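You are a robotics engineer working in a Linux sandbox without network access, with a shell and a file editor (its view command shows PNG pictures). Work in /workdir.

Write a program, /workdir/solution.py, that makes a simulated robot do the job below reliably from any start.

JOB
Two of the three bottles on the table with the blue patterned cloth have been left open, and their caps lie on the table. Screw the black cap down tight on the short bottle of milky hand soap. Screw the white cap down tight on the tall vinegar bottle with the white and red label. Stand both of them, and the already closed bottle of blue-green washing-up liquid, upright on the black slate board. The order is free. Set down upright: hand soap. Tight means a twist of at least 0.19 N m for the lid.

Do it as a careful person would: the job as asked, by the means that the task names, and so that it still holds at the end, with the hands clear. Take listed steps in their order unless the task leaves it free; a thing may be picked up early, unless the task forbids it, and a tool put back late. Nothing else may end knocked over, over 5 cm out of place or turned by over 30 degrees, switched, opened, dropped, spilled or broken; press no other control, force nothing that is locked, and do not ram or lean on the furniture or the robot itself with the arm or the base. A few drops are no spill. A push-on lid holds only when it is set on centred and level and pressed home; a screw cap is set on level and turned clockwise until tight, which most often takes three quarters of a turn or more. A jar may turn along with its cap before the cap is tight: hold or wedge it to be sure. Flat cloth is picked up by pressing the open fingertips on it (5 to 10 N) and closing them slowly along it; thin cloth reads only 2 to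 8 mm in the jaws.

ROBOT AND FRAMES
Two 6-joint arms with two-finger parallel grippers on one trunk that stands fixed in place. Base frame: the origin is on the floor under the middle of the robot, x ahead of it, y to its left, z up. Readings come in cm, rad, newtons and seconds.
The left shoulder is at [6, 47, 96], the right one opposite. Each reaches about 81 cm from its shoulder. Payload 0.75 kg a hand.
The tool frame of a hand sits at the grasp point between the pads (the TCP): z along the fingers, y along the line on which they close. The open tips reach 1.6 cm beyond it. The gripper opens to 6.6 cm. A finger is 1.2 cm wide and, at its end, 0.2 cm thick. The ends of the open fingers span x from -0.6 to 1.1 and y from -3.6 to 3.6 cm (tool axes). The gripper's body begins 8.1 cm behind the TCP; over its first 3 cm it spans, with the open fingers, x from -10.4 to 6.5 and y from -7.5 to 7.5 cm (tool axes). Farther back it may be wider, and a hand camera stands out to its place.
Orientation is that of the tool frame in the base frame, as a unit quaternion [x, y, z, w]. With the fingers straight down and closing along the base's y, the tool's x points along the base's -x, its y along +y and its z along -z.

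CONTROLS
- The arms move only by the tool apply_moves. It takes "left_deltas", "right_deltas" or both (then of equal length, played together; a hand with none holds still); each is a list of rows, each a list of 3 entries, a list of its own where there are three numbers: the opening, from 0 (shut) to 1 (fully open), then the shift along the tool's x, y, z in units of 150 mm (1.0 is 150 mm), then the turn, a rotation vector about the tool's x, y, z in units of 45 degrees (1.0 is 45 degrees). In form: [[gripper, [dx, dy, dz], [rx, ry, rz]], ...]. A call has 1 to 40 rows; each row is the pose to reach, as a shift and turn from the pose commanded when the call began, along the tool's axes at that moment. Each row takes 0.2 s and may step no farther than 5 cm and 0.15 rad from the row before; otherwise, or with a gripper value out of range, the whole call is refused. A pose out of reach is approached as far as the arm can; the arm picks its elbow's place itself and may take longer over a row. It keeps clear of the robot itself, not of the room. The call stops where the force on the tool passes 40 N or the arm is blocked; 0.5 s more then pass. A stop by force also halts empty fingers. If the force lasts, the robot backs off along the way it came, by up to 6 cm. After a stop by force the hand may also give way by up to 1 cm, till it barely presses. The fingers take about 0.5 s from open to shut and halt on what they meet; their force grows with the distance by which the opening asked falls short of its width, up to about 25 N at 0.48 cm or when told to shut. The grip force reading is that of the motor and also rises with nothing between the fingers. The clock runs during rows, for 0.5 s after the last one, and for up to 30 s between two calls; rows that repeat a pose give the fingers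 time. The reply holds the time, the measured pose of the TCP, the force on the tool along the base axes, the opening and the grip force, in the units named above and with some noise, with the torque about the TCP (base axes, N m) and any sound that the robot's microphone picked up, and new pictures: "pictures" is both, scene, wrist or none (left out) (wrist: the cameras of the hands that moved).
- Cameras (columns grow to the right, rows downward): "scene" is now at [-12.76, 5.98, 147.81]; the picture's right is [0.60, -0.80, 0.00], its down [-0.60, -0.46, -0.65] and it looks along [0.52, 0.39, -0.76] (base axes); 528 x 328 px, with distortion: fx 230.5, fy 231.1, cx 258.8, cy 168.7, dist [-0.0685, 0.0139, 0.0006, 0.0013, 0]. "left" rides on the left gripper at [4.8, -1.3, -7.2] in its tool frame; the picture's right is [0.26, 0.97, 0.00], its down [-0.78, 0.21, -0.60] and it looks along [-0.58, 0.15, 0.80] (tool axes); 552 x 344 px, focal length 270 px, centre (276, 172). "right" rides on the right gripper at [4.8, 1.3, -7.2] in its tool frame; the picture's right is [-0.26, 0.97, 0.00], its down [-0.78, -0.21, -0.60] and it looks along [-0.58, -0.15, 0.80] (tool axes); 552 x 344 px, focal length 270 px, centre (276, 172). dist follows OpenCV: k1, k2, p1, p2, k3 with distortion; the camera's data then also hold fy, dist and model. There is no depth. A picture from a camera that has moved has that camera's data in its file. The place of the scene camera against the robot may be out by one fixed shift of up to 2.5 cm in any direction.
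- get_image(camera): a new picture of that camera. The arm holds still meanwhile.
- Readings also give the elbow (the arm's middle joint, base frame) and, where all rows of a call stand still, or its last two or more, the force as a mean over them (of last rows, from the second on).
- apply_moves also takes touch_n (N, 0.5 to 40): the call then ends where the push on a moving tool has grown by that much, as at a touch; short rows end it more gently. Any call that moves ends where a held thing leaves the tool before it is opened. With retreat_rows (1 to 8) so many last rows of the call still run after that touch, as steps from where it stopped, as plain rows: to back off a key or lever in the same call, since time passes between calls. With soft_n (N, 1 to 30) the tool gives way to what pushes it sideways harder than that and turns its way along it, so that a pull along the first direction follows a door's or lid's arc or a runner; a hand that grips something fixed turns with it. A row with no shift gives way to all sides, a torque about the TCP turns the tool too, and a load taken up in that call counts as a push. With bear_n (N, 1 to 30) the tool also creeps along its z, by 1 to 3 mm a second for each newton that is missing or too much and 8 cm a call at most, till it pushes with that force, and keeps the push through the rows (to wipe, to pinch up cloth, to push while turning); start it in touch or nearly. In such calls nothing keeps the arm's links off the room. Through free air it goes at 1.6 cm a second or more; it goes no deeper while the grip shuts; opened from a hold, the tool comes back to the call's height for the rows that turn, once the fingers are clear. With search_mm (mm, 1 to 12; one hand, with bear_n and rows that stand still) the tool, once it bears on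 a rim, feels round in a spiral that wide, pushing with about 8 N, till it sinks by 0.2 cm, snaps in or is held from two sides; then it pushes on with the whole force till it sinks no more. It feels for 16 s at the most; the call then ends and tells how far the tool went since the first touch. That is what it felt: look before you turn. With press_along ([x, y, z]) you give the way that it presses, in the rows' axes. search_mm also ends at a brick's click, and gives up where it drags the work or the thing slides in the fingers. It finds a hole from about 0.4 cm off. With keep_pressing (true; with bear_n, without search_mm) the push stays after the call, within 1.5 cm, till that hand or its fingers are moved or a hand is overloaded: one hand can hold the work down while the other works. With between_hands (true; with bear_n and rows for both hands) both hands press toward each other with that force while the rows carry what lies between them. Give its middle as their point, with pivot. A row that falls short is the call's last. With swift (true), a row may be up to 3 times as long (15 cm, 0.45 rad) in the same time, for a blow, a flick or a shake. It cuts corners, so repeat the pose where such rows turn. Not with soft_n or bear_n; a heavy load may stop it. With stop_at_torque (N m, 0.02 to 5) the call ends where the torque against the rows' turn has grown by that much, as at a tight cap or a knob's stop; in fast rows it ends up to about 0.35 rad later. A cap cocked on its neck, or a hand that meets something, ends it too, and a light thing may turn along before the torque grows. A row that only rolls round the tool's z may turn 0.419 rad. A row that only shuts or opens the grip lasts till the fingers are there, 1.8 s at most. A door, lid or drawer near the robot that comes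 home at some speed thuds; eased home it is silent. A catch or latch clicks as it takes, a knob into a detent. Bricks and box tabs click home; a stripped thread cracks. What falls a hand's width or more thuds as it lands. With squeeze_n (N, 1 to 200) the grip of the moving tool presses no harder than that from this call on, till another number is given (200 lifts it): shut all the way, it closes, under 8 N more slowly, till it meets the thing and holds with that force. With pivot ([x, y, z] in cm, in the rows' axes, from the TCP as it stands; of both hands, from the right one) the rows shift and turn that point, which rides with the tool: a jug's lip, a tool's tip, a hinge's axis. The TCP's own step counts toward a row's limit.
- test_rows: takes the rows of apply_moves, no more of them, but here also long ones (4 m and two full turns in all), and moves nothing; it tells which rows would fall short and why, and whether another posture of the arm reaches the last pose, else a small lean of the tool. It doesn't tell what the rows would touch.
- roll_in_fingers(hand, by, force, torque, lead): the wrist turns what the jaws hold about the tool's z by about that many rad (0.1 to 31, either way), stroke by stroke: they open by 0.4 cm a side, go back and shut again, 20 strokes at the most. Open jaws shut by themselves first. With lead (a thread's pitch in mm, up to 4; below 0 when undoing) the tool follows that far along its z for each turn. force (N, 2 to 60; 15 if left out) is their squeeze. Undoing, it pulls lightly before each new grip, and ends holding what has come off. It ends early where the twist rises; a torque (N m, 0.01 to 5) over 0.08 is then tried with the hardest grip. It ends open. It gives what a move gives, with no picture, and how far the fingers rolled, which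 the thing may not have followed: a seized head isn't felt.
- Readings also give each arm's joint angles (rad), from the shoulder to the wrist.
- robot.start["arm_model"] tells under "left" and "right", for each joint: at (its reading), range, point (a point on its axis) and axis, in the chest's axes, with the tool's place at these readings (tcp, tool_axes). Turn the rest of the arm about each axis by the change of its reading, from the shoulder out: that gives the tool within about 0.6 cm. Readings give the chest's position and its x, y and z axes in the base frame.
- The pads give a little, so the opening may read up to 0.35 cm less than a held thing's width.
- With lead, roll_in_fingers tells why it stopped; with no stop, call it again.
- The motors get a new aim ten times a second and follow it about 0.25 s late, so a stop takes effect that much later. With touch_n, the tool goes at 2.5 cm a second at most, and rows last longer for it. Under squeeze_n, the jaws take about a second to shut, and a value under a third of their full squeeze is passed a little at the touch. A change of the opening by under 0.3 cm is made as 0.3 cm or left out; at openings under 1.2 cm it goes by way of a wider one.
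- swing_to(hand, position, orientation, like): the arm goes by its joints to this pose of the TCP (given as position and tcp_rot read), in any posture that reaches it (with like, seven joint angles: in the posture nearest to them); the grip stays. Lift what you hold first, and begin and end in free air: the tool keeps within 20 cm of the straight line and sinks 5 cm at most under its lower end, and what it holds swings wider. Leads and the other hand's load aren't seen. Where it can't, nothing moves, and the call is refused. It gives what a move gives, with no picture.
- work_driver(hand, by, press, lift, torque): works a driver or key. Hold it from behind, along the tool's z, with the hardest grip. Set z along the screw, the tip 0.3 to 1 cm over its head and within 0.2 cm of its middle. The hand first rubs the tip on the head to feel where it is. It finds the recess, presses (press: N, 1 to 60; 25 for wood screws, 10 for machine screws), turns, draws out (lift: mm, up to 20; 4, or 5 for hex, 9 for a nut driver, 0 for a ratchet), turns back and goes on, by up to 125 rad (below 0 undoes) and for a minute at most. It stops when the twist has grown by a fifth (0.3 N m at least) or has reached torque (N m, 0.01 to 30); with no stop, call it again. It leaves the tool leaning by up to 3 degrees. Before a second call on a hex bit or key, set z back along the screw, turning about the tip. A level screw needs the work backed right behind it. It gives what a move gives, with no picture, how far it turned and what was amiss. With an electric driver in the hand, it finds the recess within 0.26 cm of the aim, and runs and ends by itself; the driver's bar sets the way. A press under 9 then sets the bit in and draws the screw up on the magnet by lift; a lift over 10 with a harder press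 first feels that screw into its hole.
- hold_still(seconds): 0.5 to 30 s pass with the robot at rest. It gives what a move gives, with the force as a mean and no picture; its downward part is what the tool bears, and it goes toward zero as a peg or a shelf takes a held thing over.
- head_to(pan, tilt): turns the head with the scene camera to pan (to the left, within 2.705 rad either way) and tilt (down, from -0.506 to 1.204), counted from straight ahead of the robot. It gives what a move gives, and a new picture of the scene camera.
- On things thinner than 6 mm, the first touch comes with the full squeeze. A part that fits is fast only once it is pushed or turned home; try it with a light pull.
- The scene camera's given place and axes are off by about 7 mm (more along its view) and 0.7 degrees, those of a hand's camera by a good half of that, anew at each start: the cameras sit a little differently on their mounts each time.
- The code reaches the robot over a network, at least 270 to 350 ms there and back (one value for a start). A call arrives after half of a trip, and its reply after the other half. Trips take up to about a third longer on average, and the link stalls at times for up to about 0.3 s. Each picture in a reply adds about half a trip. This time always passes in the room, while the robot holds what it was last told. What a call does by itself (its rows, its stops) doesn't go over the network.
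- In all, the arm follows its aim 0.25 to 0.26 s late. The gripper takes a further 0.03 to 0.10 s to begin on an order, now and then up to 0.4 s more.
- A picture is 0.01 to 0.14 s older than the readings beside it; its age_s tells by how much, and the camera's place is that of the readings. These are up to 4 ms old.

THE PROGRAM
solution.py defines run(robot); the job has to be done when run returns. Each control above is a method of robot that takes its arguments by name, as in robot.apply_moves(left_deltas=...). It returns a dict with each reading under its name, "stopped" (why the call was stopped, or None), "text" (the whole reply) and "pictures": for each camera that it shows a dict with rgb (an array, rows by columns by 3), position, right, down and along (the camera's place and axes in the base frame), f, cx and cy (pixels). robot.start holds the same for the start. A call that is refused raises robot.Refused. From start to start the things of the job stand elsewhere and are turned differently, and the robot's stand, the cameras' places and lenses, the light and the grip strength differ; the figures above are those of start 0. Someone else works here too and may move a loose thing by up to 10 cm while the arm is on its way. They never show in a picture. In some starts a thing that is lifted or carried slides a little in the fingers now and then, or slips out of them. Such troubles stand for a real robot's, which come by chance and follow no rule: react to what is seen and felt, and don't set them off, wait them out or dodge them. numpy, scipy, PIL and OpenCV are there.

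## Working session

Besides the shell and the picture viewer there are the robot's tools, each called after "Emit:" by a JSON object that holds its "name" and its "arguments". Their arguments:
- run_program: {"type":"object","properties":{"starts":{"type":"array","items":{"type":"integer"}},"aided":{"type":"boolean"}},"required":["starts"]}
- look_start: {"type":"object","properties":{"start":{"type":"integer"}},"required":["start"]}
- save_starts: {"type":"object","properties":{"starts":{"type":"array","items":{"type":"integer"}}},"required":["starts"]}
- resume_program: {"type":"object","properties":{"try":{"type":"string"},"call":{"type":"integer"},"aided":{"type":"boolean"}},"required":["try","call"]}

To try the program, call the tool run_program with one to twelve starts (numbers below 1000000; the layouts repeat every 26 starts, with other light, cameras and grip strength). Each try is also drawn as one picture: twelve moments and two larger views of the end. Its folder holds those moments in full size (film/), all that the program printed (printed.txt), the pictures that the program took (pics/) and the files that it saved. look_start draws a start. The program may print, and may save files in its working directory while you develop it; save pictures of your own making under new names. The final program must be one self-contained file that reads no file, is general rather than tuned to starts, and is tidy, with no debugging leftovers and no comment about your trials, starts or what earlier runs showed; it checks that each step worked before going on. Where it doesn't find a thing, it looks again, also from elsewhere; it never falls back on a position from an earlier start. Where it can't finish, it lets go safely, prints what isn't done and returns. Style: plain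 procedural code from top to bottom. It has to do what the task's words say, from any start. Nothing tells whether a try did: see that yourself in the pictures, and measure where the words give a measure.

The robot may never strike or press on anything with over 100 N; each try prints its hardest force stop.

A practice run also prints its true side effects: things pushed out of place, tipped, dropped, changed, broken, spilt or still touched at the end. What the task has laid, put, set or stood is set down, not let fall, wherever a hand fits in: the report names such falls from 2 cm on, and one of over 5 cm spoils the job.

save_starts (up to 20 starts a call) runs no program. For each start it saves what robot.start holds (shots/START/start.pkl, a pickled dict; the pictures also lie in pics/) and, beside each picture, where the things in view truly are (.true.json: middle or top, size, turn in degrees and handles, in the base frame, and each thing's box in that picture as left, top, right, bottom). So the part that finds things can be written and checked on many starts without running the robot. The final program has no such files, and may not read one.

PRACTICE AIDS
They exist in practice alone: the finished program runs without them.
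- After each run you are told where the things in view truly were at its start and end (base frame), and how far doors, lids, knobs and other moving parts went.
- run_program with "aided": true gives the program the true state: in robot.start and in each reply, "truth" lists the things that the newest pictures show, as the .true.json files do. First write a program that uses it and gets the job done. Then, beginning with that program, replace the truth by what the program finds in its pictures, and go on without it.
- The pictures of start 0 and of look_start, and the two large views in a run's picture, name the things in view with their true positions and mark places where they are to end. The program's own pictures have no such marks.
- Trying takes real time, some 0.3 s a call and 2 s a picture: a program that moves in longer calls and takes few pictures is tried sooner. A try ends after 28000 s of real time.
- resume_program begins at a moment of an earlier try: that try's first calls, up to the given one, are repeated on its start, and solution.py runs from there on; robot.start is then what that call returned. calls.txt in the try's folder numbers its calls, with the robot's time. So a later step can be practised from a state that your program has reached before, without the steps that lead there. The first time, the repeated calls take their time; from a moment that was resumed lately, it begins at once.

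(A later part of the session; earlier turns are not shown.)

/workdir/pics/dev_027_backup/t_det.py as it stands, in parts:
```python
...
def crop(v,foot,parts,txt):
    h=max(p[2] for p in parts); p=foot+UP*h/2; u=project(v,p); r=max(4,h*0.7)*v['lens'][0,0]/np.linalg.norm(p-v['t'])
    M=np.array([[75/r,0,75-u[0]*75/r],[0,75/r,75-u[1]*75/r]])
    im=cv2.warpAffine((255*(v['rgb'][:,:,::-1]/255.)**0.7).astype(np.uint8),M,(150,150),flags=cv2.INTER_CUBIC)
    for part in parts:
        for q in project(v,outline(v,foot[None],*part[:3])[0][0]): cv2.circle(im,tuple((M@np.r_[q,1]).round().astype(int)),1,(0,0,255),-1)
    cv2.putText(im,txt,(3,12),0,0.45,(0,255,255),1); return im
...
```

Emit:
{"name": "run_program", "arguments": {"starts": [162078,90509,390382,896441,437211,531782,611197,132146,345453,15375,51360,702051]}}

```text
start 162078: the program ran to its end; ended at 656 s after 238 calls; force stops 0; side effects: none; picture: runs/040_start162078/film.png
truly, at the start (base frame, cm): washing-up liquid bottle middle [33.8, -19.2, 84.8], turned 162.0 degrees; slate board middle [67.4, -10.6, 75.8], turned 2.0 degrees; hand soap bottle middle [42.0, 4.0, 82.8], turned 0.0 degrees; vinegar cleaner bottle middle [42.0, -24.0, 88.3], turned 0.0 degrees; lid middle [33.8, -19.2, 94.2], turned 162.0 degrees; lid middle [32.0, 7.0, 75.7], turned 0.0 degrees; lid middle [32.0, -27.0, 75.7], turned 0.0 degrees
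truly, at the end (base frame, cm): washing-up liquid bottle middle [70.3, -10.4, 86.6], turned 152.0 degrees; slate board middle [67.4, -10.6, 75.8], turned 2.0 degrees; hand soap bottle middle [61.9, -10.9, 84.6], turned -32.0 degrees; vinegar cleaner bottle middle [54.8, -7.7, 90.1], turned -6.0 degrees
The black cap is tight: the twist reads 0.52 N m after 0.75 turns.
The white cap is tight: the twist reads 0.49 N m after 0.79 turns.
Done.

start 90509: the program ran to its end; ended at 637 s after 238 calls; force stops 0; side effects: none; picture: runs/040_start90509/film.png
truly, at the start (base frame, cm): washing-up liquid bottle middle [30.1, 12.0, 84.8], turned 43.0 degrees; slate board middle [62.7, 8.7, 75.8], turned 7.0 degrees; hand soap bottle middle [37.0, 24.0, 82.8], turned 0.0 degrees; vinegar cleaner bottle middle [29.9, 0.1, 88.3], turned 114.0 degrees; lid middle [30.1, 12.0, 94.2], turned 43.0 degrees; lid middle [27.0, -7.0, 75.7], turned 0.0 degrees; lid middle [27.0, 27.0, 75.7], turned 0.0 degrees
truly, at the end (base frame, cm): washing-up liquid bottle middle [69.6, 9.7, 86.6], turned 53.0 degrees; slate board middle [62.7, 8.7, 75.8], turned 7.0 degrees; hand soap bottle middle [59.9, 8.9, 84.6], turned 27.0 degrees; vinegar cleaner bottle middle [51.3, 6.7, 90.1], turned 107.0 degrees
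The black cap is tight: the twist reads 0.43 N m after 0.77 turns.
The white cap is tight: the twist reads 0.41 N m after 0.85 turns.
Done.

start 390382: the program ran to its end; ended at 645 s after 238 calls; force stops 0; side effects: none; picture: runs/040_start390382/film.png
truly, at the start (base frame, cm): washing-up liquid bottle middle [31.4, 1.9, 84.8], turned 55.0 degrees; slate board middle [59.5, -1.5, 75.8], turned -5.0 degrees; hand soap bottle middle [37.0, 14.0, 82.8], turned 0.0 degrees; vinegar cleaner bottle middle [36.9, -9.0, 88.3], turned 39.0 degrees; lid middle [31.4, 1.9, 94.2], turned 55.0 degrees; lid middle [27.0, 17.0, 75.7], turned 0.0 degrees; lid middle [27.0, -17.0, 75.7], turned 0.0 degrees
truly, at the end (base frame, cm): washing-up liquid bottle middle [63.3, 0.0, 86.6], turned 85.0 degrees; slate board middle [59.5, -1.5, 75.8], turned -5.0 degrees; hand soap bottle middle [55.5, -2.6, 84.6], turned -3.0 degrees; vinegar cleaner bottle middle [47.8, 0.7, 90.1], turned 38.0 degrees
The black cap is tight: the twist reads 0.64 N m after 0.76 turns.
The white cap is tight: the twist reads 0.52 N m after 0.75 turns.
Done.

start 896441: the program ran to its end; ended at 818 s after 294 calls; force stops 0; side effects: none; picture: runs/040_start896441/film.png
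truly, at the start (base frame, cm): washing-up liquid bottle middle [33.1, 1.3, 84.8], turned -49.0 degrees; slate board middle [59.0, 5.0, 75.8], turned 0.0 degrees; hand soap bottle middle [37.0, 19.0, 82.8], turned 0.0 degrees; vinegar cleaner bottle middle [37.0, -9.0, 88.3], turned 0.0 degrees; lid middle [33.1, 1.3, 94.2], turned -49.0 degrees; lid middle [27.0, -12.0, 75.7], turned 0.0 degrees; lid middle [27.0, 22.0, 75.7], turned 0.0 degrees
truly, at the end (base frame, cm): washing-up liquid bottle middle [66.5, 5.6, 86.6], turned 32.0 degrees; slate board middle [59.0, 5.0, 75.8], turned 0.0 degrees; hand soap bottle middle [56.6, 5.5, 84.6], turned 2.0 degrees; vinegar cleaner bottle middle [47.6, 4.9, 90.1], turned -5.0 degrees
Trouble: the hand soap is not where it was.
The black cap is tight: the twist reads 0.54 N m after 0.76 turns.
The white cap is tight: the twist reads 0.41 N m after 0.81 turns.
Done.

start 437211: the program ran to its end; ended at 642 s after 240 calls; force stops 0; side effects: none; picture: runs/040_start437211/film.png
truly, at the start (base frame, cm): washing-up liquid bottle middle [30.0, 8.6, 84.8], turned -159.0 degrees; slate board middle [63.0, 9.4, 75.8], turned -176.0 degrees; hand soap bottle middle [42.0, 24.0, 82.8], turned 0.0 degrees; vinegar cleaner bottle middle [34.5, 0.6, 88.3], turned -112.0 degrees; lid middle [30.0, 8.6, 94.2], turned -159.0 degrees; lid middle [32.0, 27.0, 75.7], turned 0.0 degrees
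truly, at the end (base frame, cm): washing-up liquid bottle middle [70.8, 10.7, 86.6], turned -119.0 degrees; slate board middle [63.0, 9.4, 75.8], turned -176.0 degrees; hand soap bottle middle [61.5, 9.3, 84.6], turned 6.0 degrees; vinegar cleaner bottle middle [52.7, 8.5, 90.1], turned -104.0 degrees
The black cap is tight: the twist reads 0.44 N m after 0.80 turns.
The white cap is tight: the twist reads 0.39 N m after 0.80 turns.
Done.

start 531782: the program ran to its end; ended at 647 s after 235 calls; force stops 0; side effects: none; picture: runs/040_start531782/film.png
truly, at the start (base frame, cm): washing-up liquid bottle middle [27.8, -3.7, 84.8], turned -110.0 degrees; slate board middle [58.5, 4.8, 75.8], turned -178.0 degrees; hand soap bottle middle [37.0, 19.0, 82.8], turned 0.0 degrees; vinegar cleaner bottle middle [37.0, -9.0, 88.3], turned 0.0 degrees; lid middle [27.8, -3.7, 94.2], turned -110.0 degrees; lid middle [27.0, 22.0, 75.7], turned 0.0 degrees; lid middle [27.0, -12.0, 75.7], turned 0.0 degrees
truly, at the end (base frame, cm): washing-up liquid bottle middle [67.7, 5.3, 86.6], turned -70.0 degrees; slate board middle [58.5, 4.8, 75.8], turned -178.0 degrees; hand soap bottle middle [57.2, 4.2, 84.6], turned 21.0 degrees; vinegar cleaner bottle middle [47.8, 5.4, 90.1], turned -9.0 degrees
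The black cap is tight: the twist reads 0.48 N m after 0.75 turns.
The white cap is tight: the twist reads 0.52 N m after 0.83 turns.
Done.

start 611197: the program ran to its end; ended at 615 s after 236 calls; force stops 0; side effects: none; picture: runs/040_start611197/film.png
truly, at the start (base frame, cm): washing-up liquid bottle middle [29.2, 10.3, 84.8], turned -163.0 degrees; slate board middle [62.8, 6.6, 75.8], turned 1.0 degrees; hand soap bottle middle [37.0, 24.0, 82.8], turned 0.0 degrees; vinegar cleaner bottle middle [30.0, -13.1, 88.3], turned 72.0 degrees; lid middle [29.2, 10.3, 94.2], turned -163.0 degrees; lid middle [27.0, -7.0, 75.7], turned 0.0 degrees; lid middle [27.0, 27.0, 75.7], turned 0.0 degrees
truly, at the end (base frame, cm): washing-up liquid bottle middle [68.1, 7.2, 86.6], turned -146.0 degrees; slate board middle [62.8, 6.6, 75.8], turned 1.0 degrees; hand soap bottle middle [59.8, 5.8, 84.6], turned 22.0 degrees; vinegar cleaner bottle middle [51.4, 5.7, 90.1], turned 90.0 degrees
The black cap is tight: the twist reads 0.42 N m after 0.78 turns.
The white cap is tight: the twist reads 0.39 N m after 0.80 turns.
Done.

start 132146: the program ran to its end; ended at 837 s after 297 calls; force stops 0; side effects: none; picture: runs/040_start132146/film.png
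truly, at the start (base frame, cm): washing-up liquid bottle middle [36.8, -16.8, 84.8], turned 103.0 degrees; slate board middle [66.0, -17.2, 75.8], turned 4.0 degrees; hand soap bottle middle [37.0, -1.0, 82.8], turned 0.0 degrees; vinegar cleaner bottle middle [37.0, -29.0, 88.3], turned 0.0 degrees; lid middle [36.8, -16.8, 94.2], turned 103.0 degrees; lid middle [27.0, -32.0, 75.7], turned 0.0 degrees
truly, at the end (base frame, cm): washing-up liquid bottle middle [73.0, -17.2, 86.6], turned 112.0 degrees; slate board middle [66.0, -17.2, 75.8], turned 4.0 degrees; hand soap bottle middle [64.2, -17.1, 84.6], turned -45.0 degrees; vinegar cleaner bottle middle [55.2, -18.1, 90.1], turned 1.0 degrees; lid middle [55.2, -18.1, 103.0], turned -80.0 degrees
Trouble: the hand soap is not where it was.
The black cap is tight: the twist reads 0.52 N m after 0.76 turns.
The white cap is tight: the twist reads 0.45 N m after 0.76 turns.
Done.

start 345453: the program ran to its end; ended at 632 s after 235 calls; force stops 0; side effects: none; picture: runs/040_start345453/film.png
truly, at the start (base frame, cm): washing-up liquid bottle middle [37.2, 0.5, 84.8], turned -95.0 degrees; slate board middle [59.0, 0.0, 75.8], turned 0.0 degrees; hand soap bottle middle [37.0, 14.0, 82.8], turned 0.0 degrees; vinegar cleaner bottle middle [28.5, -7.6, 88.3], turned -144.0 degrees; lid middle [37.2, 0.5, 94.2], turned -95.0 degrees; lid middle [27.0, 17.0, 75.7], turned 0.0 degrees; lid middle [27.0, -17.0, 75.7], turned 0.0 degrees
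truly, at the end (base frame, cm): washing-up liquid bottle middle [64.7, 1.3, 86.6], turned -76.0 degrees; slate board middle [59.0, 0.0, 75.8], turned 0.0 degrees; hand soap bottle middle [56.0, -1.3, 84.6], turned -5.0 degrees; vinegar cleaner bottle middle [46.8, 1.0, 90.1], turned -145.0 degrees
The black cap is tight: the twist reads 0.52 N m after 0.76 turns.
The white cap is tight: the twist reads 0.45 N m after 0.76 turns.
Done.

start 15375: the program ran to its end; ended at 606 s after 230 calls; force stops 0; side effects: none; picture: runs/040_start15375/film.png
truly, at the start (base frame, cm): washing-up liquid bottle middle [36.2, 6.2, 84.8], turned 157.0 degrees; slate board middle [59.0, 5.0, 75.8], turned 0.0 degrees; hand soap bottle middle [37.0, 19.0, 82.8], turned 0.0 degrees; vinegar cleaner bottle middle [32.8, -2.9, 88.3], turned -99.0 degrees; lid middle [36.2, 6.2, 94.2], turned 157.0 degrees; lid middle [27.0, 22.0, 75.7], turned 0.0 degrees; lid middle [27.0, -12.0, 75.7], turned 0.0 degrees
truly, at the end (base frame, cm): washing-up liquid bottle middle [66.7, 5.9, 86.6], turned -172.0 degrees; slate board middle [59.0, 5.0, 75.8], turned 0.0 degrees; hand soap bottle middle [56.6, 5.0, 84.6], turned -1.0 degrees; vinegar cleaner bottle middle [48.5, 5.1, 90.1], turned -103.0 degrees
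The black cap is tight: the twist reads 0.51 N m after 0.76 turns.
The white cap is tight: the twist reads 0.54 N m after 0.76 turns.
Done.

start 51360: the program ran to its end; ended at 616 s after 240 calls; force stops 0; side effects: none; picture: runs/040_start51360/film.png
truly, at the start (base frame, cm): washing-up liquid bottle middle [32.0, 11.3, 84.8], turned -26.0 degrees; slate board middle [64.7, 9.2, 75.8], turned 179.0 degrees; hand soap bottle middle [42.0, 24.0, 82.8], turned 0.0 degrees; vinegar cleaner bottle middle [36.2, 2.7, 88.3], turned 67.0 degrees; lid middle [32.0, 11.3, 94.2], turned -26.0 degrees; lid middle [32.0, 27.0, 75.7], turned 0.0 degrees
truly, at the end (base frame, cm): washing-up liquid bottle middle [68.0, 10.0, 86.6], turned 4.0 degrees; slate board middle [64.7, 9.2, 75.8], turned 179.0 degrees; hand soap bottle middle [60.6, 7.6, 84.6], turned 21.0 degrees; vinegar cleaner bottle middle [53.3, 12.2, 90.1], turned 75.0 degrees; lid middle [53.3, 12.2, 103.0], turned -10.0 degrees
The black cap is tight: the twist reads 0.42 N m after 0.80 turns.
The white cap is tight: the twist reads 0.40 N m after 0.80 turns.
Done.

start 702051: the program ran to its end; ended at 652 s after 240 calls; force stops 0; side effects: none; picture: runs/040_start702051/film.png
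truly, at the start (base frame, cm): washing-up liquid bottle middle [31.6, -19.3, 84.8], turned 130.0 degrees; slate board middle [68.8, -17.8, 75.8], turned 173.0 degrees; hand soap bottle middle [41.8, -14.3, 82.8], turned 171.0 degrees; vinegar cleaner bottle middle [45.0, -23.0, 88.3], turned 98.0 degrees; lid middle [31.6, -19.3, 94.2], turned 130.0 degrees; lid middle [37.0, -32.0, 75.7], turned 0.0 degrees
truly, at the end (base frame, cm): washing-up liquid bottle middle [72.3, -19.4, 86.6], turned 112.0 degrees; slate board middle [68.8, -17.8, 75.8], turned 173.0 degrees; hand soap bottle middle [64.5, -17.1, 84.6], turned -162.0 degrees; vinegar cleaner bottle middle [55.9, -18.0, 90.1], turned 98.0 degrees; lid middle [55.9, -18.0, 103.0], turned -84.0 degrees
The black cap is tight: the twist reads 0.52 N m after 0.76 turns.
The white cap is tight: the twist reads 0.45 N m after 0.75 turns.
Done.
```

```bash
cd /workdir; cmp solution.py dev/final_040.py && echo same; cat dev/t_margin.py; ls runs/040_start896441 runs/040_start896441/film; for s in 896441 132146; do echo == $s; cat runs/040_start$s/printed.txt; done
```

```text
same
import numpy as np
R={'w':3.3,'h':3.15,'v':2.5}
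D={
251332:((59,5,0),(65.5,4.2),(56.5,5.6),(46.7,5.4)),957244:((64,10,0),(69.8,11.8),(62,10.7),(53.4,10.9)),54078:((59,5,0),(66.7,6.6),(56.5,5.6),(48.5,5.2)),
930078:((63.4,-12.4,1),(71,-13.1),(62,-10.6),(53.1,-11.7)),657693:((60.4,1.7,175),(64,3),(56.8,1.2),(47.7,2.2)),191112:((64,-10,0),(69.2,-11),(60.4,-9.7),(51.3,-8.8)),
536777:((60.7,-2.9,171),(65.7,-3),(57.2,-1.2),(48.9,-1.6)),318181:((59,0,0),(62.4,1.3),(54.1,.5),(46.3,-1.9)),146882:((63.8,12.6,-174),(71.1,13.7),(61.1,12.4),(52.4,12.4)),
837222:((64,10,0),(69.5,10.9),(60.4,9.5),(52.6,10.7)),51537:((62.3,-5.2,-179),(66.5,-4.6),(58.9,-2.7),(50.9,-5.7)),
197313:((68.8,-17.8,173),(72.4,-18),(64.7,-14.5),(54.6,-15.5)),10:((64.7,9.2,179),(69.8,12),(61.8,9.1),(53.6,10.8)),20:((67.4,-10.6,2),(70.1,-9.8),(61.7,-12.5),(55.7,-7.0)),5:((62.3,-5.2,-179),(66.9,-5),(58.5,-2.6),(51,-6.3))}
for k,(s,*B) in D.items():
    a=np.radians(s[2]); M=np.array([[np.cos(a),-np.sin(a)],[np.sin(a),np.cos(a)]])
    print(k,[round(float((np.array([16.5,6.5])-np.abs((np.array(b)-s[:2])@M)).min()-r),1) for b,r in zip(B,R.values())])
runs/040_start896441:
calls.txt
film
film.png
pics
printed.txt
solution.py

runs/040_start896441/film:
00_0s.png
01_23s.png
02_57s.png
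03_92s.png
04_145s.png
05_186s.png
06_250s.png
07_322s.png
08_407s.png
09_510s.png
10_676s.png
11_818s.png
== 896441
Trouble: the hand soap is not where it was.
The black cap is tight: the twist reads 0.54 N m after 0.76 turns.
The white cap is tight: the twist reads 0.41 N m after 0.81 turns.
Done.
== 132146
Trouble: the hand soap is not where it was.
The black cap is tight: the twist reads 0.52 N m after 0.76 turns.
The white cap is tight: the twist reads 0.45 N m after 0.76 turns.
Done.
```

View /workdir/runs/040_start896441/film.png

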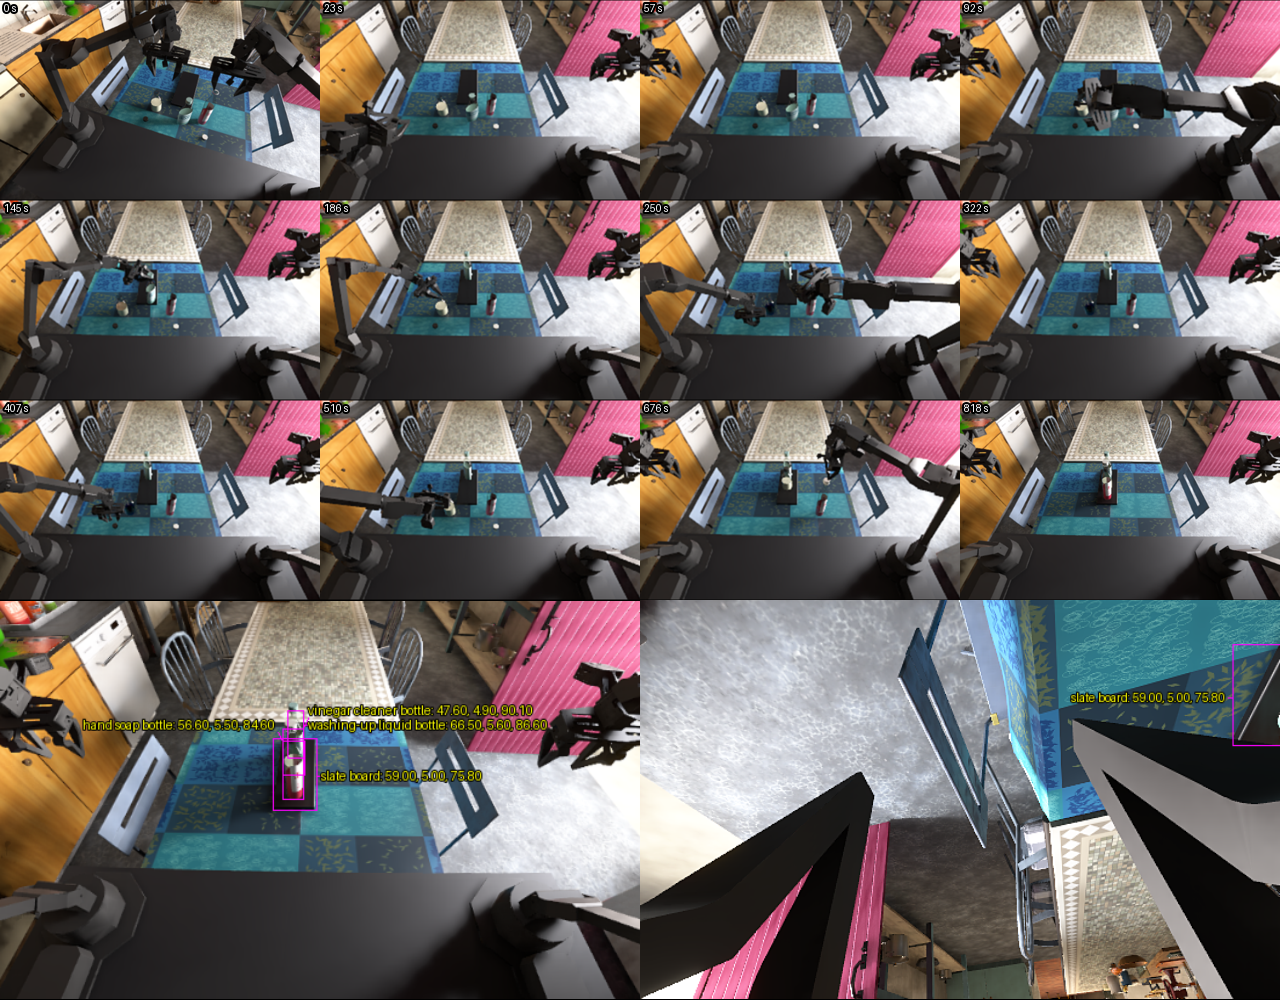

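View /workdir/runs/040_start132146/film.png

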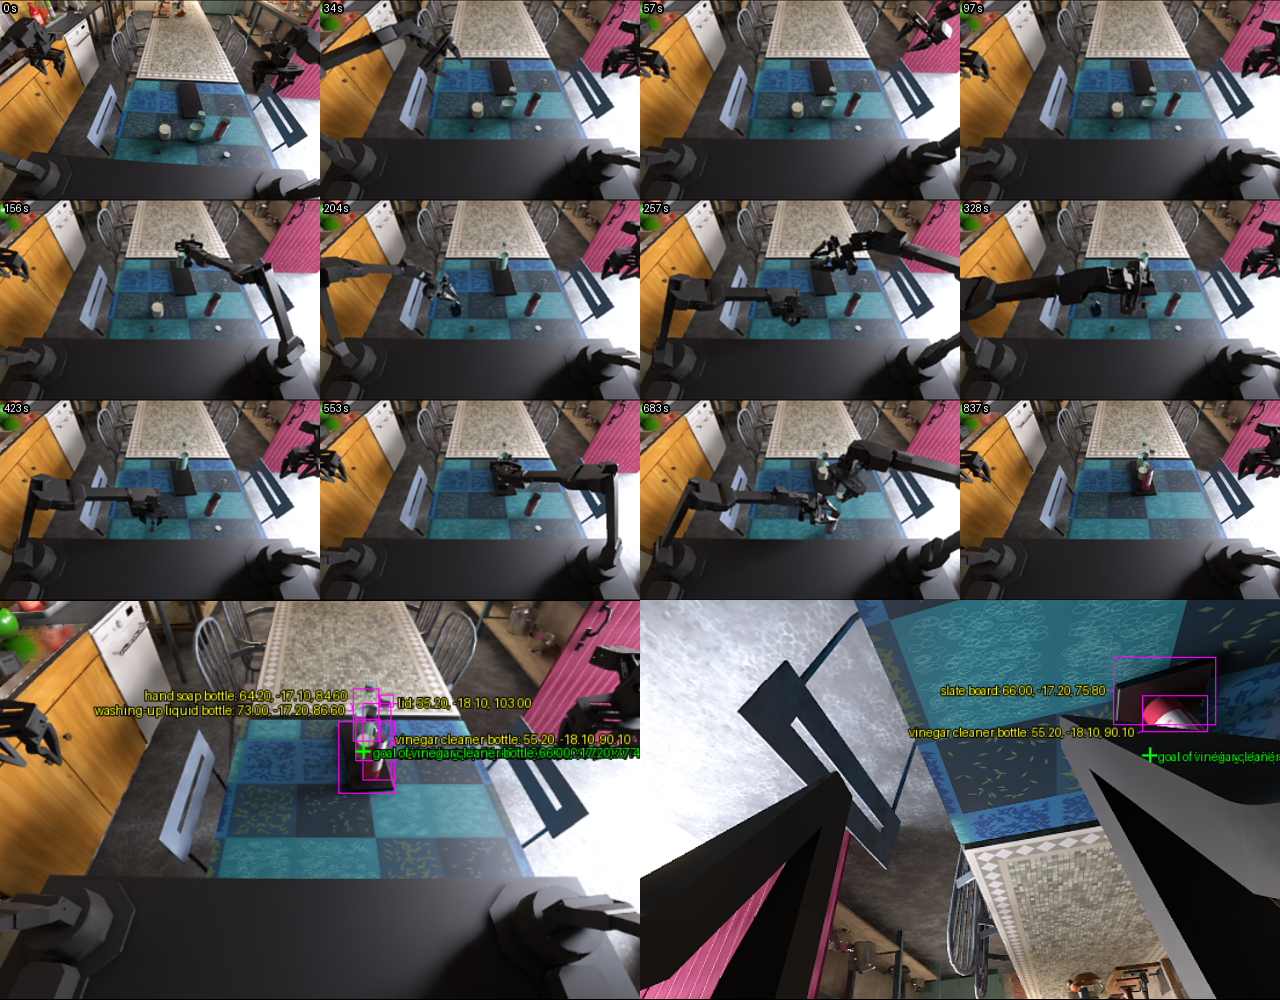

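```bash
cd /workdir; cat > dev/t_margin40.py <<'E'
import numpy as np
R={'w':3.3,'h':3.15,'v':2.5}
D={
162078:((67.4,-10.6,2),(70.3,-10.4),(61.9,-10.9),(54.8,-7.7)),
90509:((62.7,8.7,7),(69.6,9.7),(59.9,8.9),(51.3,6.7)),
390382:((59.5,-1.5,-5),(63.3,0),(55.5,-2.6),(47.8,.7)),
896441:((59,5,0),(66.5,5.6),(56.6,5.5),(47.6,4.9)),
437211:((63,9.4,-176),(70.8,10.7),(61.5,9.3),(52.7,8.5)),
531782:((58.5,4.8,-178),(67.7,5.3),(57.2,4.2),(47.8,5.4)),
611197:((62.8,6.6,1),(68.1,7.2),(59.8,5.8),(51.4,5.7)),
132146:((66,-17.2,4),(73,-17.2),(64.2,-17.1),(55.2,-18.1)),
345453:((59,0,0),(64.7,1.3),(56,-1.3),(46.8,1)),
15375:((59,5,0),(66.7,5.9),(56.6,5),(48.5,5.1)),
51360:((64.7,9.2,179),(68,10),(60.6,7.6),(53.3,12.2)),
702051:((68.8,-17.8,173),(72.3,-19.4),(64.5,-17.1),(55.9,-18))}
for k,(s,*B) in D.items():
    a=np.radians(s[2]); M=np.array([[np.cos(a),-np.sin(a)],[np.sin(a),np.cos(a)]])
    print(k,[round(float((np.array([16.5,6.5])-np.abs((np.array(b)-s[:2])@M)).min()-r),1) for b,r in zip(B,R.values())])
E
python3 dev/t_margin40.py
python3 - <<'E'
from PIL import Image, ImageDraw
import glob
rows=[]
for s in (896441,132146):
    fs=sorted(glob.glob(f'/workdir/runs/040_start{s}/film/*.png'))
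    print(fs, Image.open(fs[0]).size)
W=Image.new('RGB',(1600,1280))
for r,s in enumerate((896441,132146)):
    fs=sorted(glob.glob(f'/workdir/runs/040_start{s}/film/*.png'))[4:12]
    for i,f in enumerate(fs):
        im=Image.open(f).convert('RGB'); w,h=im.size
        c=im.crop((int(.3*w),int(.25*h),int(.68*w),int(.74*h))).resize((400,320),Image.LANCZOS)
        ImageDraw.Draw(c).text((4,4),f"{s} {f.split('/')[-1]}",fill='yellow')
        W.paste(c,((i%4)*400,(2*r+i//4)*320))
W.save('/workdir/dev/soap_frames40.png')
E
ls runs/040_start896441/pics | wc -l; sed -n 55,150p runs/040_start896441/calls.txt | cut -c1-170; grep -n "is not where it was" solution.py
```

```text
162078 [3.1, 3.2, 0.7]
90509 [3.0, 2.8, 2.4]
390382 [1.4, 1.9, 2.2]
896441 [2.6, 2.9, 2.6]
437211 [2.4, 3.3, 3.7]
531782 [3.0, 2.8, 3.0]
611197 [2.7, 2.6, 2.6]
132146 [2.7, 3.1, 3.2]
345453 [1.9, 2.1, 1.8]
15375 [2.3, 3.4, 3.5]
51360 [2.3, 1.7, 1.2]
702051 [2.0, 3.2, 1.2]
['/workdir/runs/040_start896441/film/00_0s.png', '/workdir/runs/040_start896441/film/01_23s.png', '/workdir/runs/040_start896441/film/02_57s.png', '/workdir/runs/040_start896441/film/03_92s.png', '/workdir/runs/040_start896441/film/04_145s.png', '/workdir/runs/040_start896441/film/05_186s.png', '/workdir/runs/040_start896441/film/06_250s.png', '/workdir/runs/040_start896441/film/07_322s.png', '/workdir/runs/040_start896441/film/08_407s.png', '/workdir/runs/040_start896441/film/09_510s.png', '/workdir/runs/040_start896441/film/10_676s.png', '/workdir/runs/040_start896441/film/11_818s.png'] (640, 400)
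['/workdir/runs/040_start132146/film/00_0s.png', '/workdir/runs/040_start132146/film/01_34s.png', '/workdir/runs/040_start132146/film/02_57s.png', '/workdir/runs/040_start132146/film/03_97s.png', '/workdir/runs/040_start132146/film/04_156s.png', '/workdir/runs/040_start132146/film/05_204s.png', '/workdir/runs/040_start132146/film/06_257s.png', '/workdir/runs/040_start132146/film/07_328s.png', '/workdir/runs/040_start132146/film/08_423s.png', '/workdir/runs/040_start132146/film/09_553s.png', '/workdir/runs/040_start132146/film/10_683s.png', '/workdir/runs/040_start132146/film/11_837s.png'] (640, 400)
144
55 176.9 s apply_moves
56 177.9 s apply_moves
57 179.7 s apply_moves
58 180.8 s apply_moves
59 183.2 s apply_moves
60 185.0 s apply_moves
61 186.4 s apply_moves
62 188.2 s apply_moves
63 189.4 s apply_moves
64 190.6 s apply_moves
65 193.0 s apply_moves
66 194.9 s apply_moves
67 197.5 s apply_moves
68 198.5 s apply_moves
69 203.1 s apply_moves
70 206.8 s apply_moves
71 207.8 s apply_moves
72 209.9 s apply_moves
73 211.3 s apply_moves
74 212.5 s apply_moves
75 213.7 s apply_moves
76 214.9 s apply_moves
77 216.5 s apply_moves
78 218.1 s apply_moves
79 223.6 s apply_moves
80 232.6 s apply_moves
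81 233.6 s apply_moves
82 236.3 s apply_moves
83 237.6 s apply_moves
84 240.2 s apply_moves
85 243.2 s apply_moves
86 247.8 s apply_moves
87 249.8 s apply_moves
88 251.3 s apply_moves
89 252.7 s apply_moves
90 254.7 s apply_moves
91 256.6 s apply_moves
92 258.4 s apply_moves
93 262.2 s apply_moves
94 264.6 s apply_moves
95 272.5 s apply_moves
96 280.6 s apply_moves
97 281.7 s apply_moves
98 285.1 s apply_moves
99 286.1 s apply_moves
100 291.8 s apply_moves
101 292.8 s apply_moves
102 299.6 s apply_moves
103 300.6 s apply_moves
104 303.4 s apply_moves
105 304.4 s apply_moves
106 309.6 s apply_moves
107 310.6 s apply_moves
108 314.2 s apply_moves
109 315.2 s apply_moves
110 321.8 s apply_moves
111 330.8 s apply_moves
112 331.9 s apply_moves
113 332.9 s apply_moves
114 342.3 s apply_moves
115 351.1 s apply_moves
116 352.7 s apply_moves
117 353.7 s apply_moves
118 358.7 s apply_moves
119 359.7 s apply_moves
120 362.3 s apply_moves
121 363.3 s apply_moves
122 367.1 s apply_moves
123 368.1 s apply_moves
124 373.3 s apply_moves
125 374.3 s apply_moves
126 378.1 s apply_moves
127 379.1 s apply_moves
128 383.7 s apply_moves
129 406.7 s apply_moves
130 407.7 s apply_moves
131 409.7 s apply_moves
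132 411.1 s apply_moves
133 412.6 s apply_moves
134 413.8 s apply_moves
135 415.0 s apply_moves
136 416.6 s apply_moves
137 418.3 s apply_moves
138 423.8 s apply_moves
139 433.0 s apply_moves
140 434.0 s apply_moves
141 436.0 s apply_moves
142 437.0 s apply_moves
143 439.3 s apply_moves
144 440.9 s apply_moves
145 442.2 s apply_moves
146 443.2 s apply_moves
147 445.1 s apply_moves
148 446.5 s apply_moves
149 447.9 s apply_moves
150 449.3 s apply_moves
1221:    raise RuntimeError(f"the {name} is not where it was")
```

View /workdir/dev/soap_frames40.png

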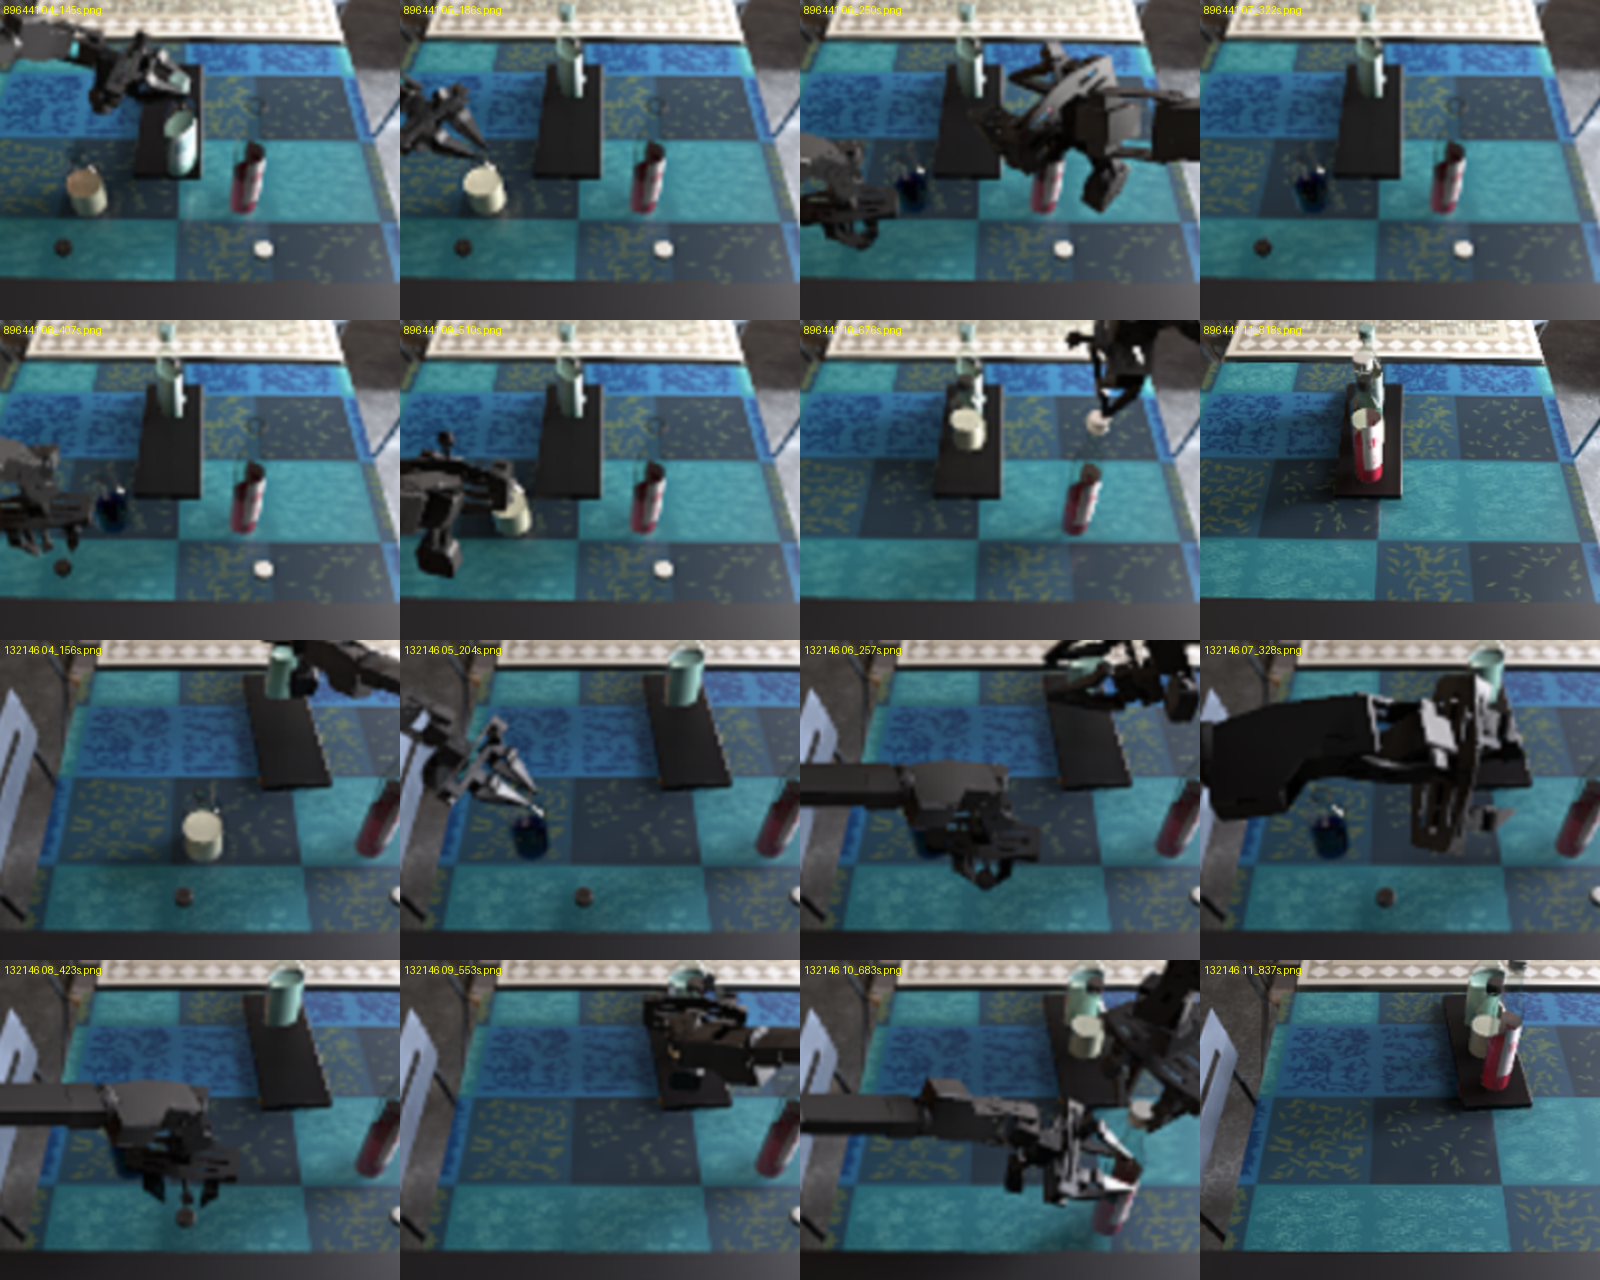

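```bash
cd /workdir; python3 - <<'E'
from PIL import Image, ImageDraw
import glob
S=[162078, 90509, 390382, 896441, 437211, 531782, 611197, 132146, 345453, 15375, 51360, 702051]
W=Image.new('RGB',(1600,1200))
for i,s in enumerate(S):
    f=sorted(glob.glob(f'/workdir/runs/040_start{s}/film/*.png'))[-1]
    im=Image.open(f).convert('RGB'); w,h=im.size
    c=im.crop((int(.33*w),int(.17*h),int(.33*w)+220,int(.17*h)+220)).resize((400,400),Image.LANCZOS)
    ImageDraw.Draw(c).text((4,4),f"{s}",fill='red')
    W.paste(c,((i%4)*400,(i//4)*400))
W.save('/workdir/dev/ends40.png')
E
for d in runs/040_start*; do cmp $d/solution.py solution.py || echo differs $d; done; echo compared
grep -nE "^\s*(import|from) " solution.py; grep -nE "open\(|pickle|truth|imwrite|\.save\(|np\.load" solution.py; grep -n "print(" solution.py; sed -n 1195,1225p solution.py
```

```text
compared
6:import cv2
7:import numpy as np
8:from scipy import ndimage, sparse, spatial
9:from scipy.sparse import csgraph
10:from scipy.spatial.transform import Rotation
1385:                print(f"The {CAP_OF[name]} is tight: the twist reads {torque:.2f} N m "
1505:            print("Done.")
1508:            print(f"Trouble: {trouble}.")
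1515:        print(f"Trouble while letting go: {trouble}.")
1516:    print("Not done: " + "; ".join(undone() or ["the last look did not bear out the result"]) + ".")
    if slate is None:
        raise RuntimeError("the slate is not to be seen")
    state["slate"] = slate
    names = [name for name in LOOKS if name not in map(CAP_OF.get, state["capped"])]
    for k, name in enumerate(names):
        foot, score = find_thing(name, views, names[:k])
        if score < (0.15 if name in MOUTH else 0.25):
            raise RuntimeError(f"the {name} is not to be seen")
        things[name] = foot
    if "black cap" in names and "white cap" in names:
        things["black cap"], things["white cap"] = sorted(
            (things["black cap"], things["white cap"]), key=lambda foot: brightness(foot, views))


def confirm(name, hand):
    """Look from near by that a thing stands where it is thought to; returns the place that is seen."""
    view, place = take_view(hand), things[name]
    foot = seen_near(view, name, looks_of(name))
    if foot is None and name in CAP_OF:
        foot = seen_near(view, name, [top_of(name)])
    if foot is not None:
        return foot
    # A doubt is settled when a survey has since found the thing in the same place.
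    if name in state["doubted"] and np.linalg.norm(place - state["doubted"][name]) < 0.8:
        return place
    state["doubted"][name] = place
    raise RuntimeError(f"the {name} is not where it was")


# ---------------------------------------------------------------- handling bottles
```

View /workdir/dev/ends40.png

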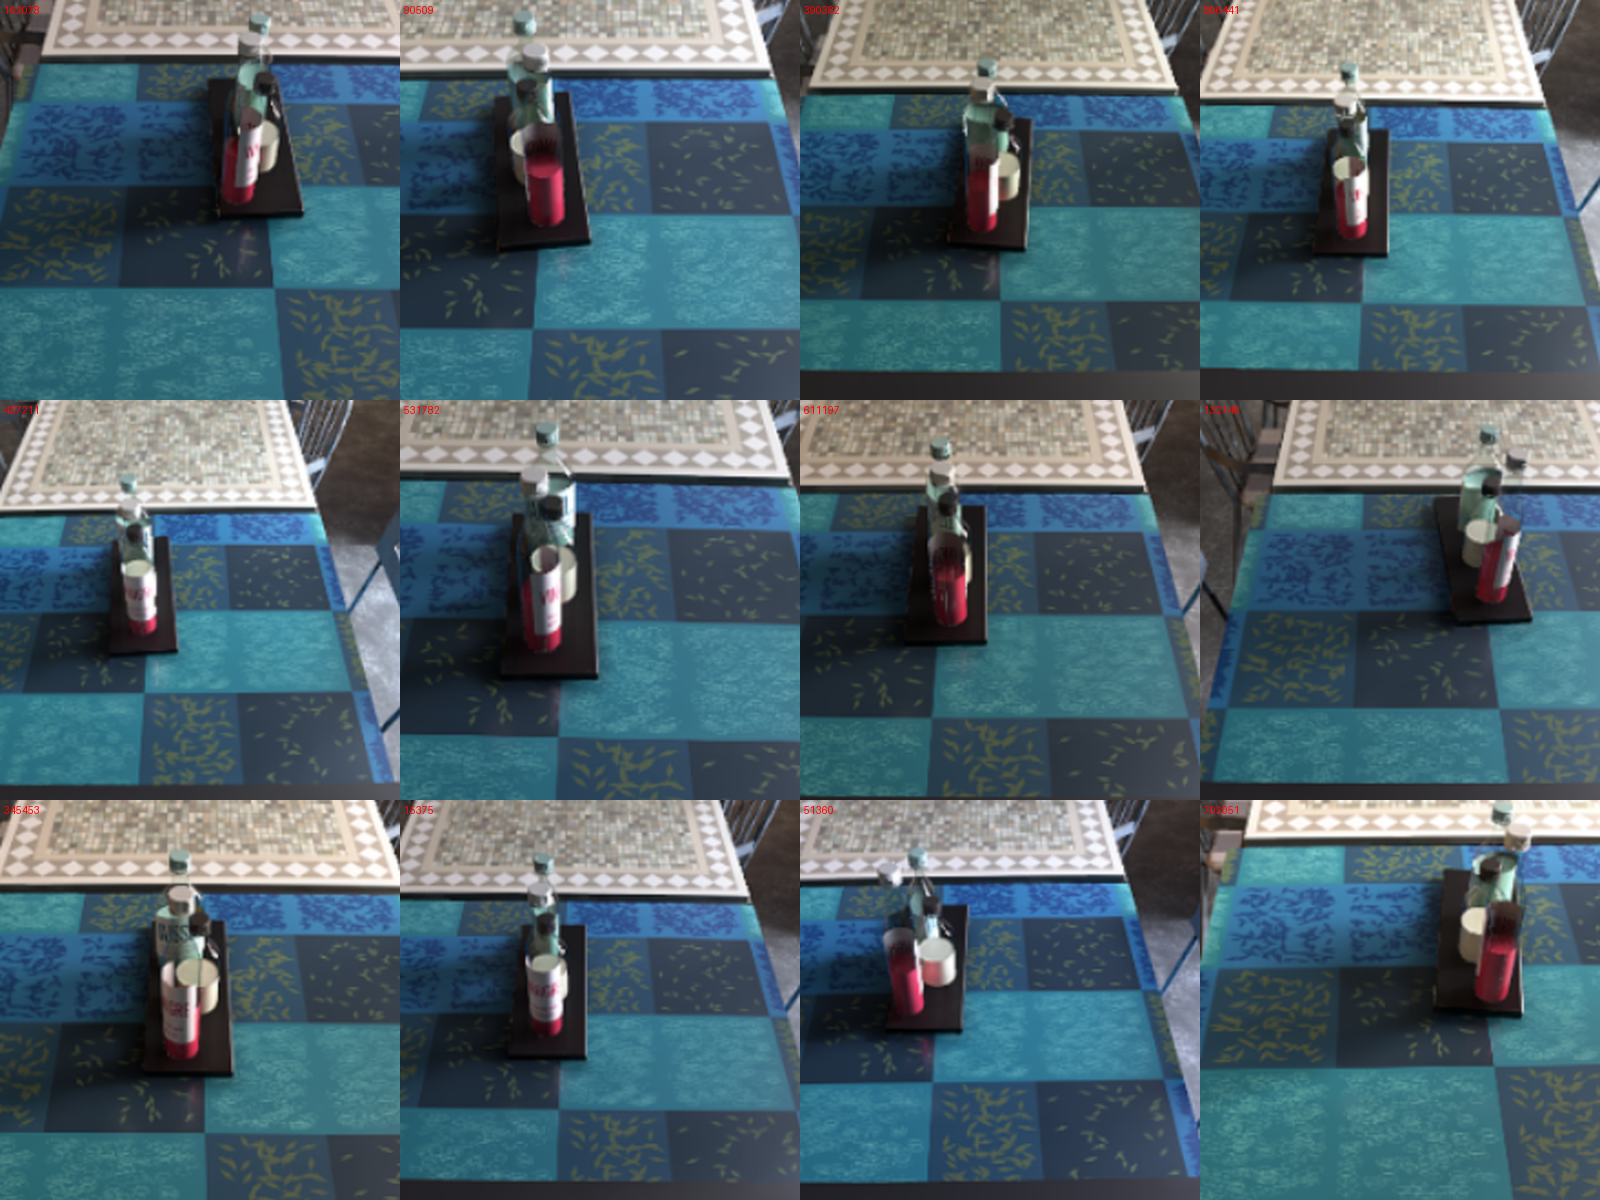

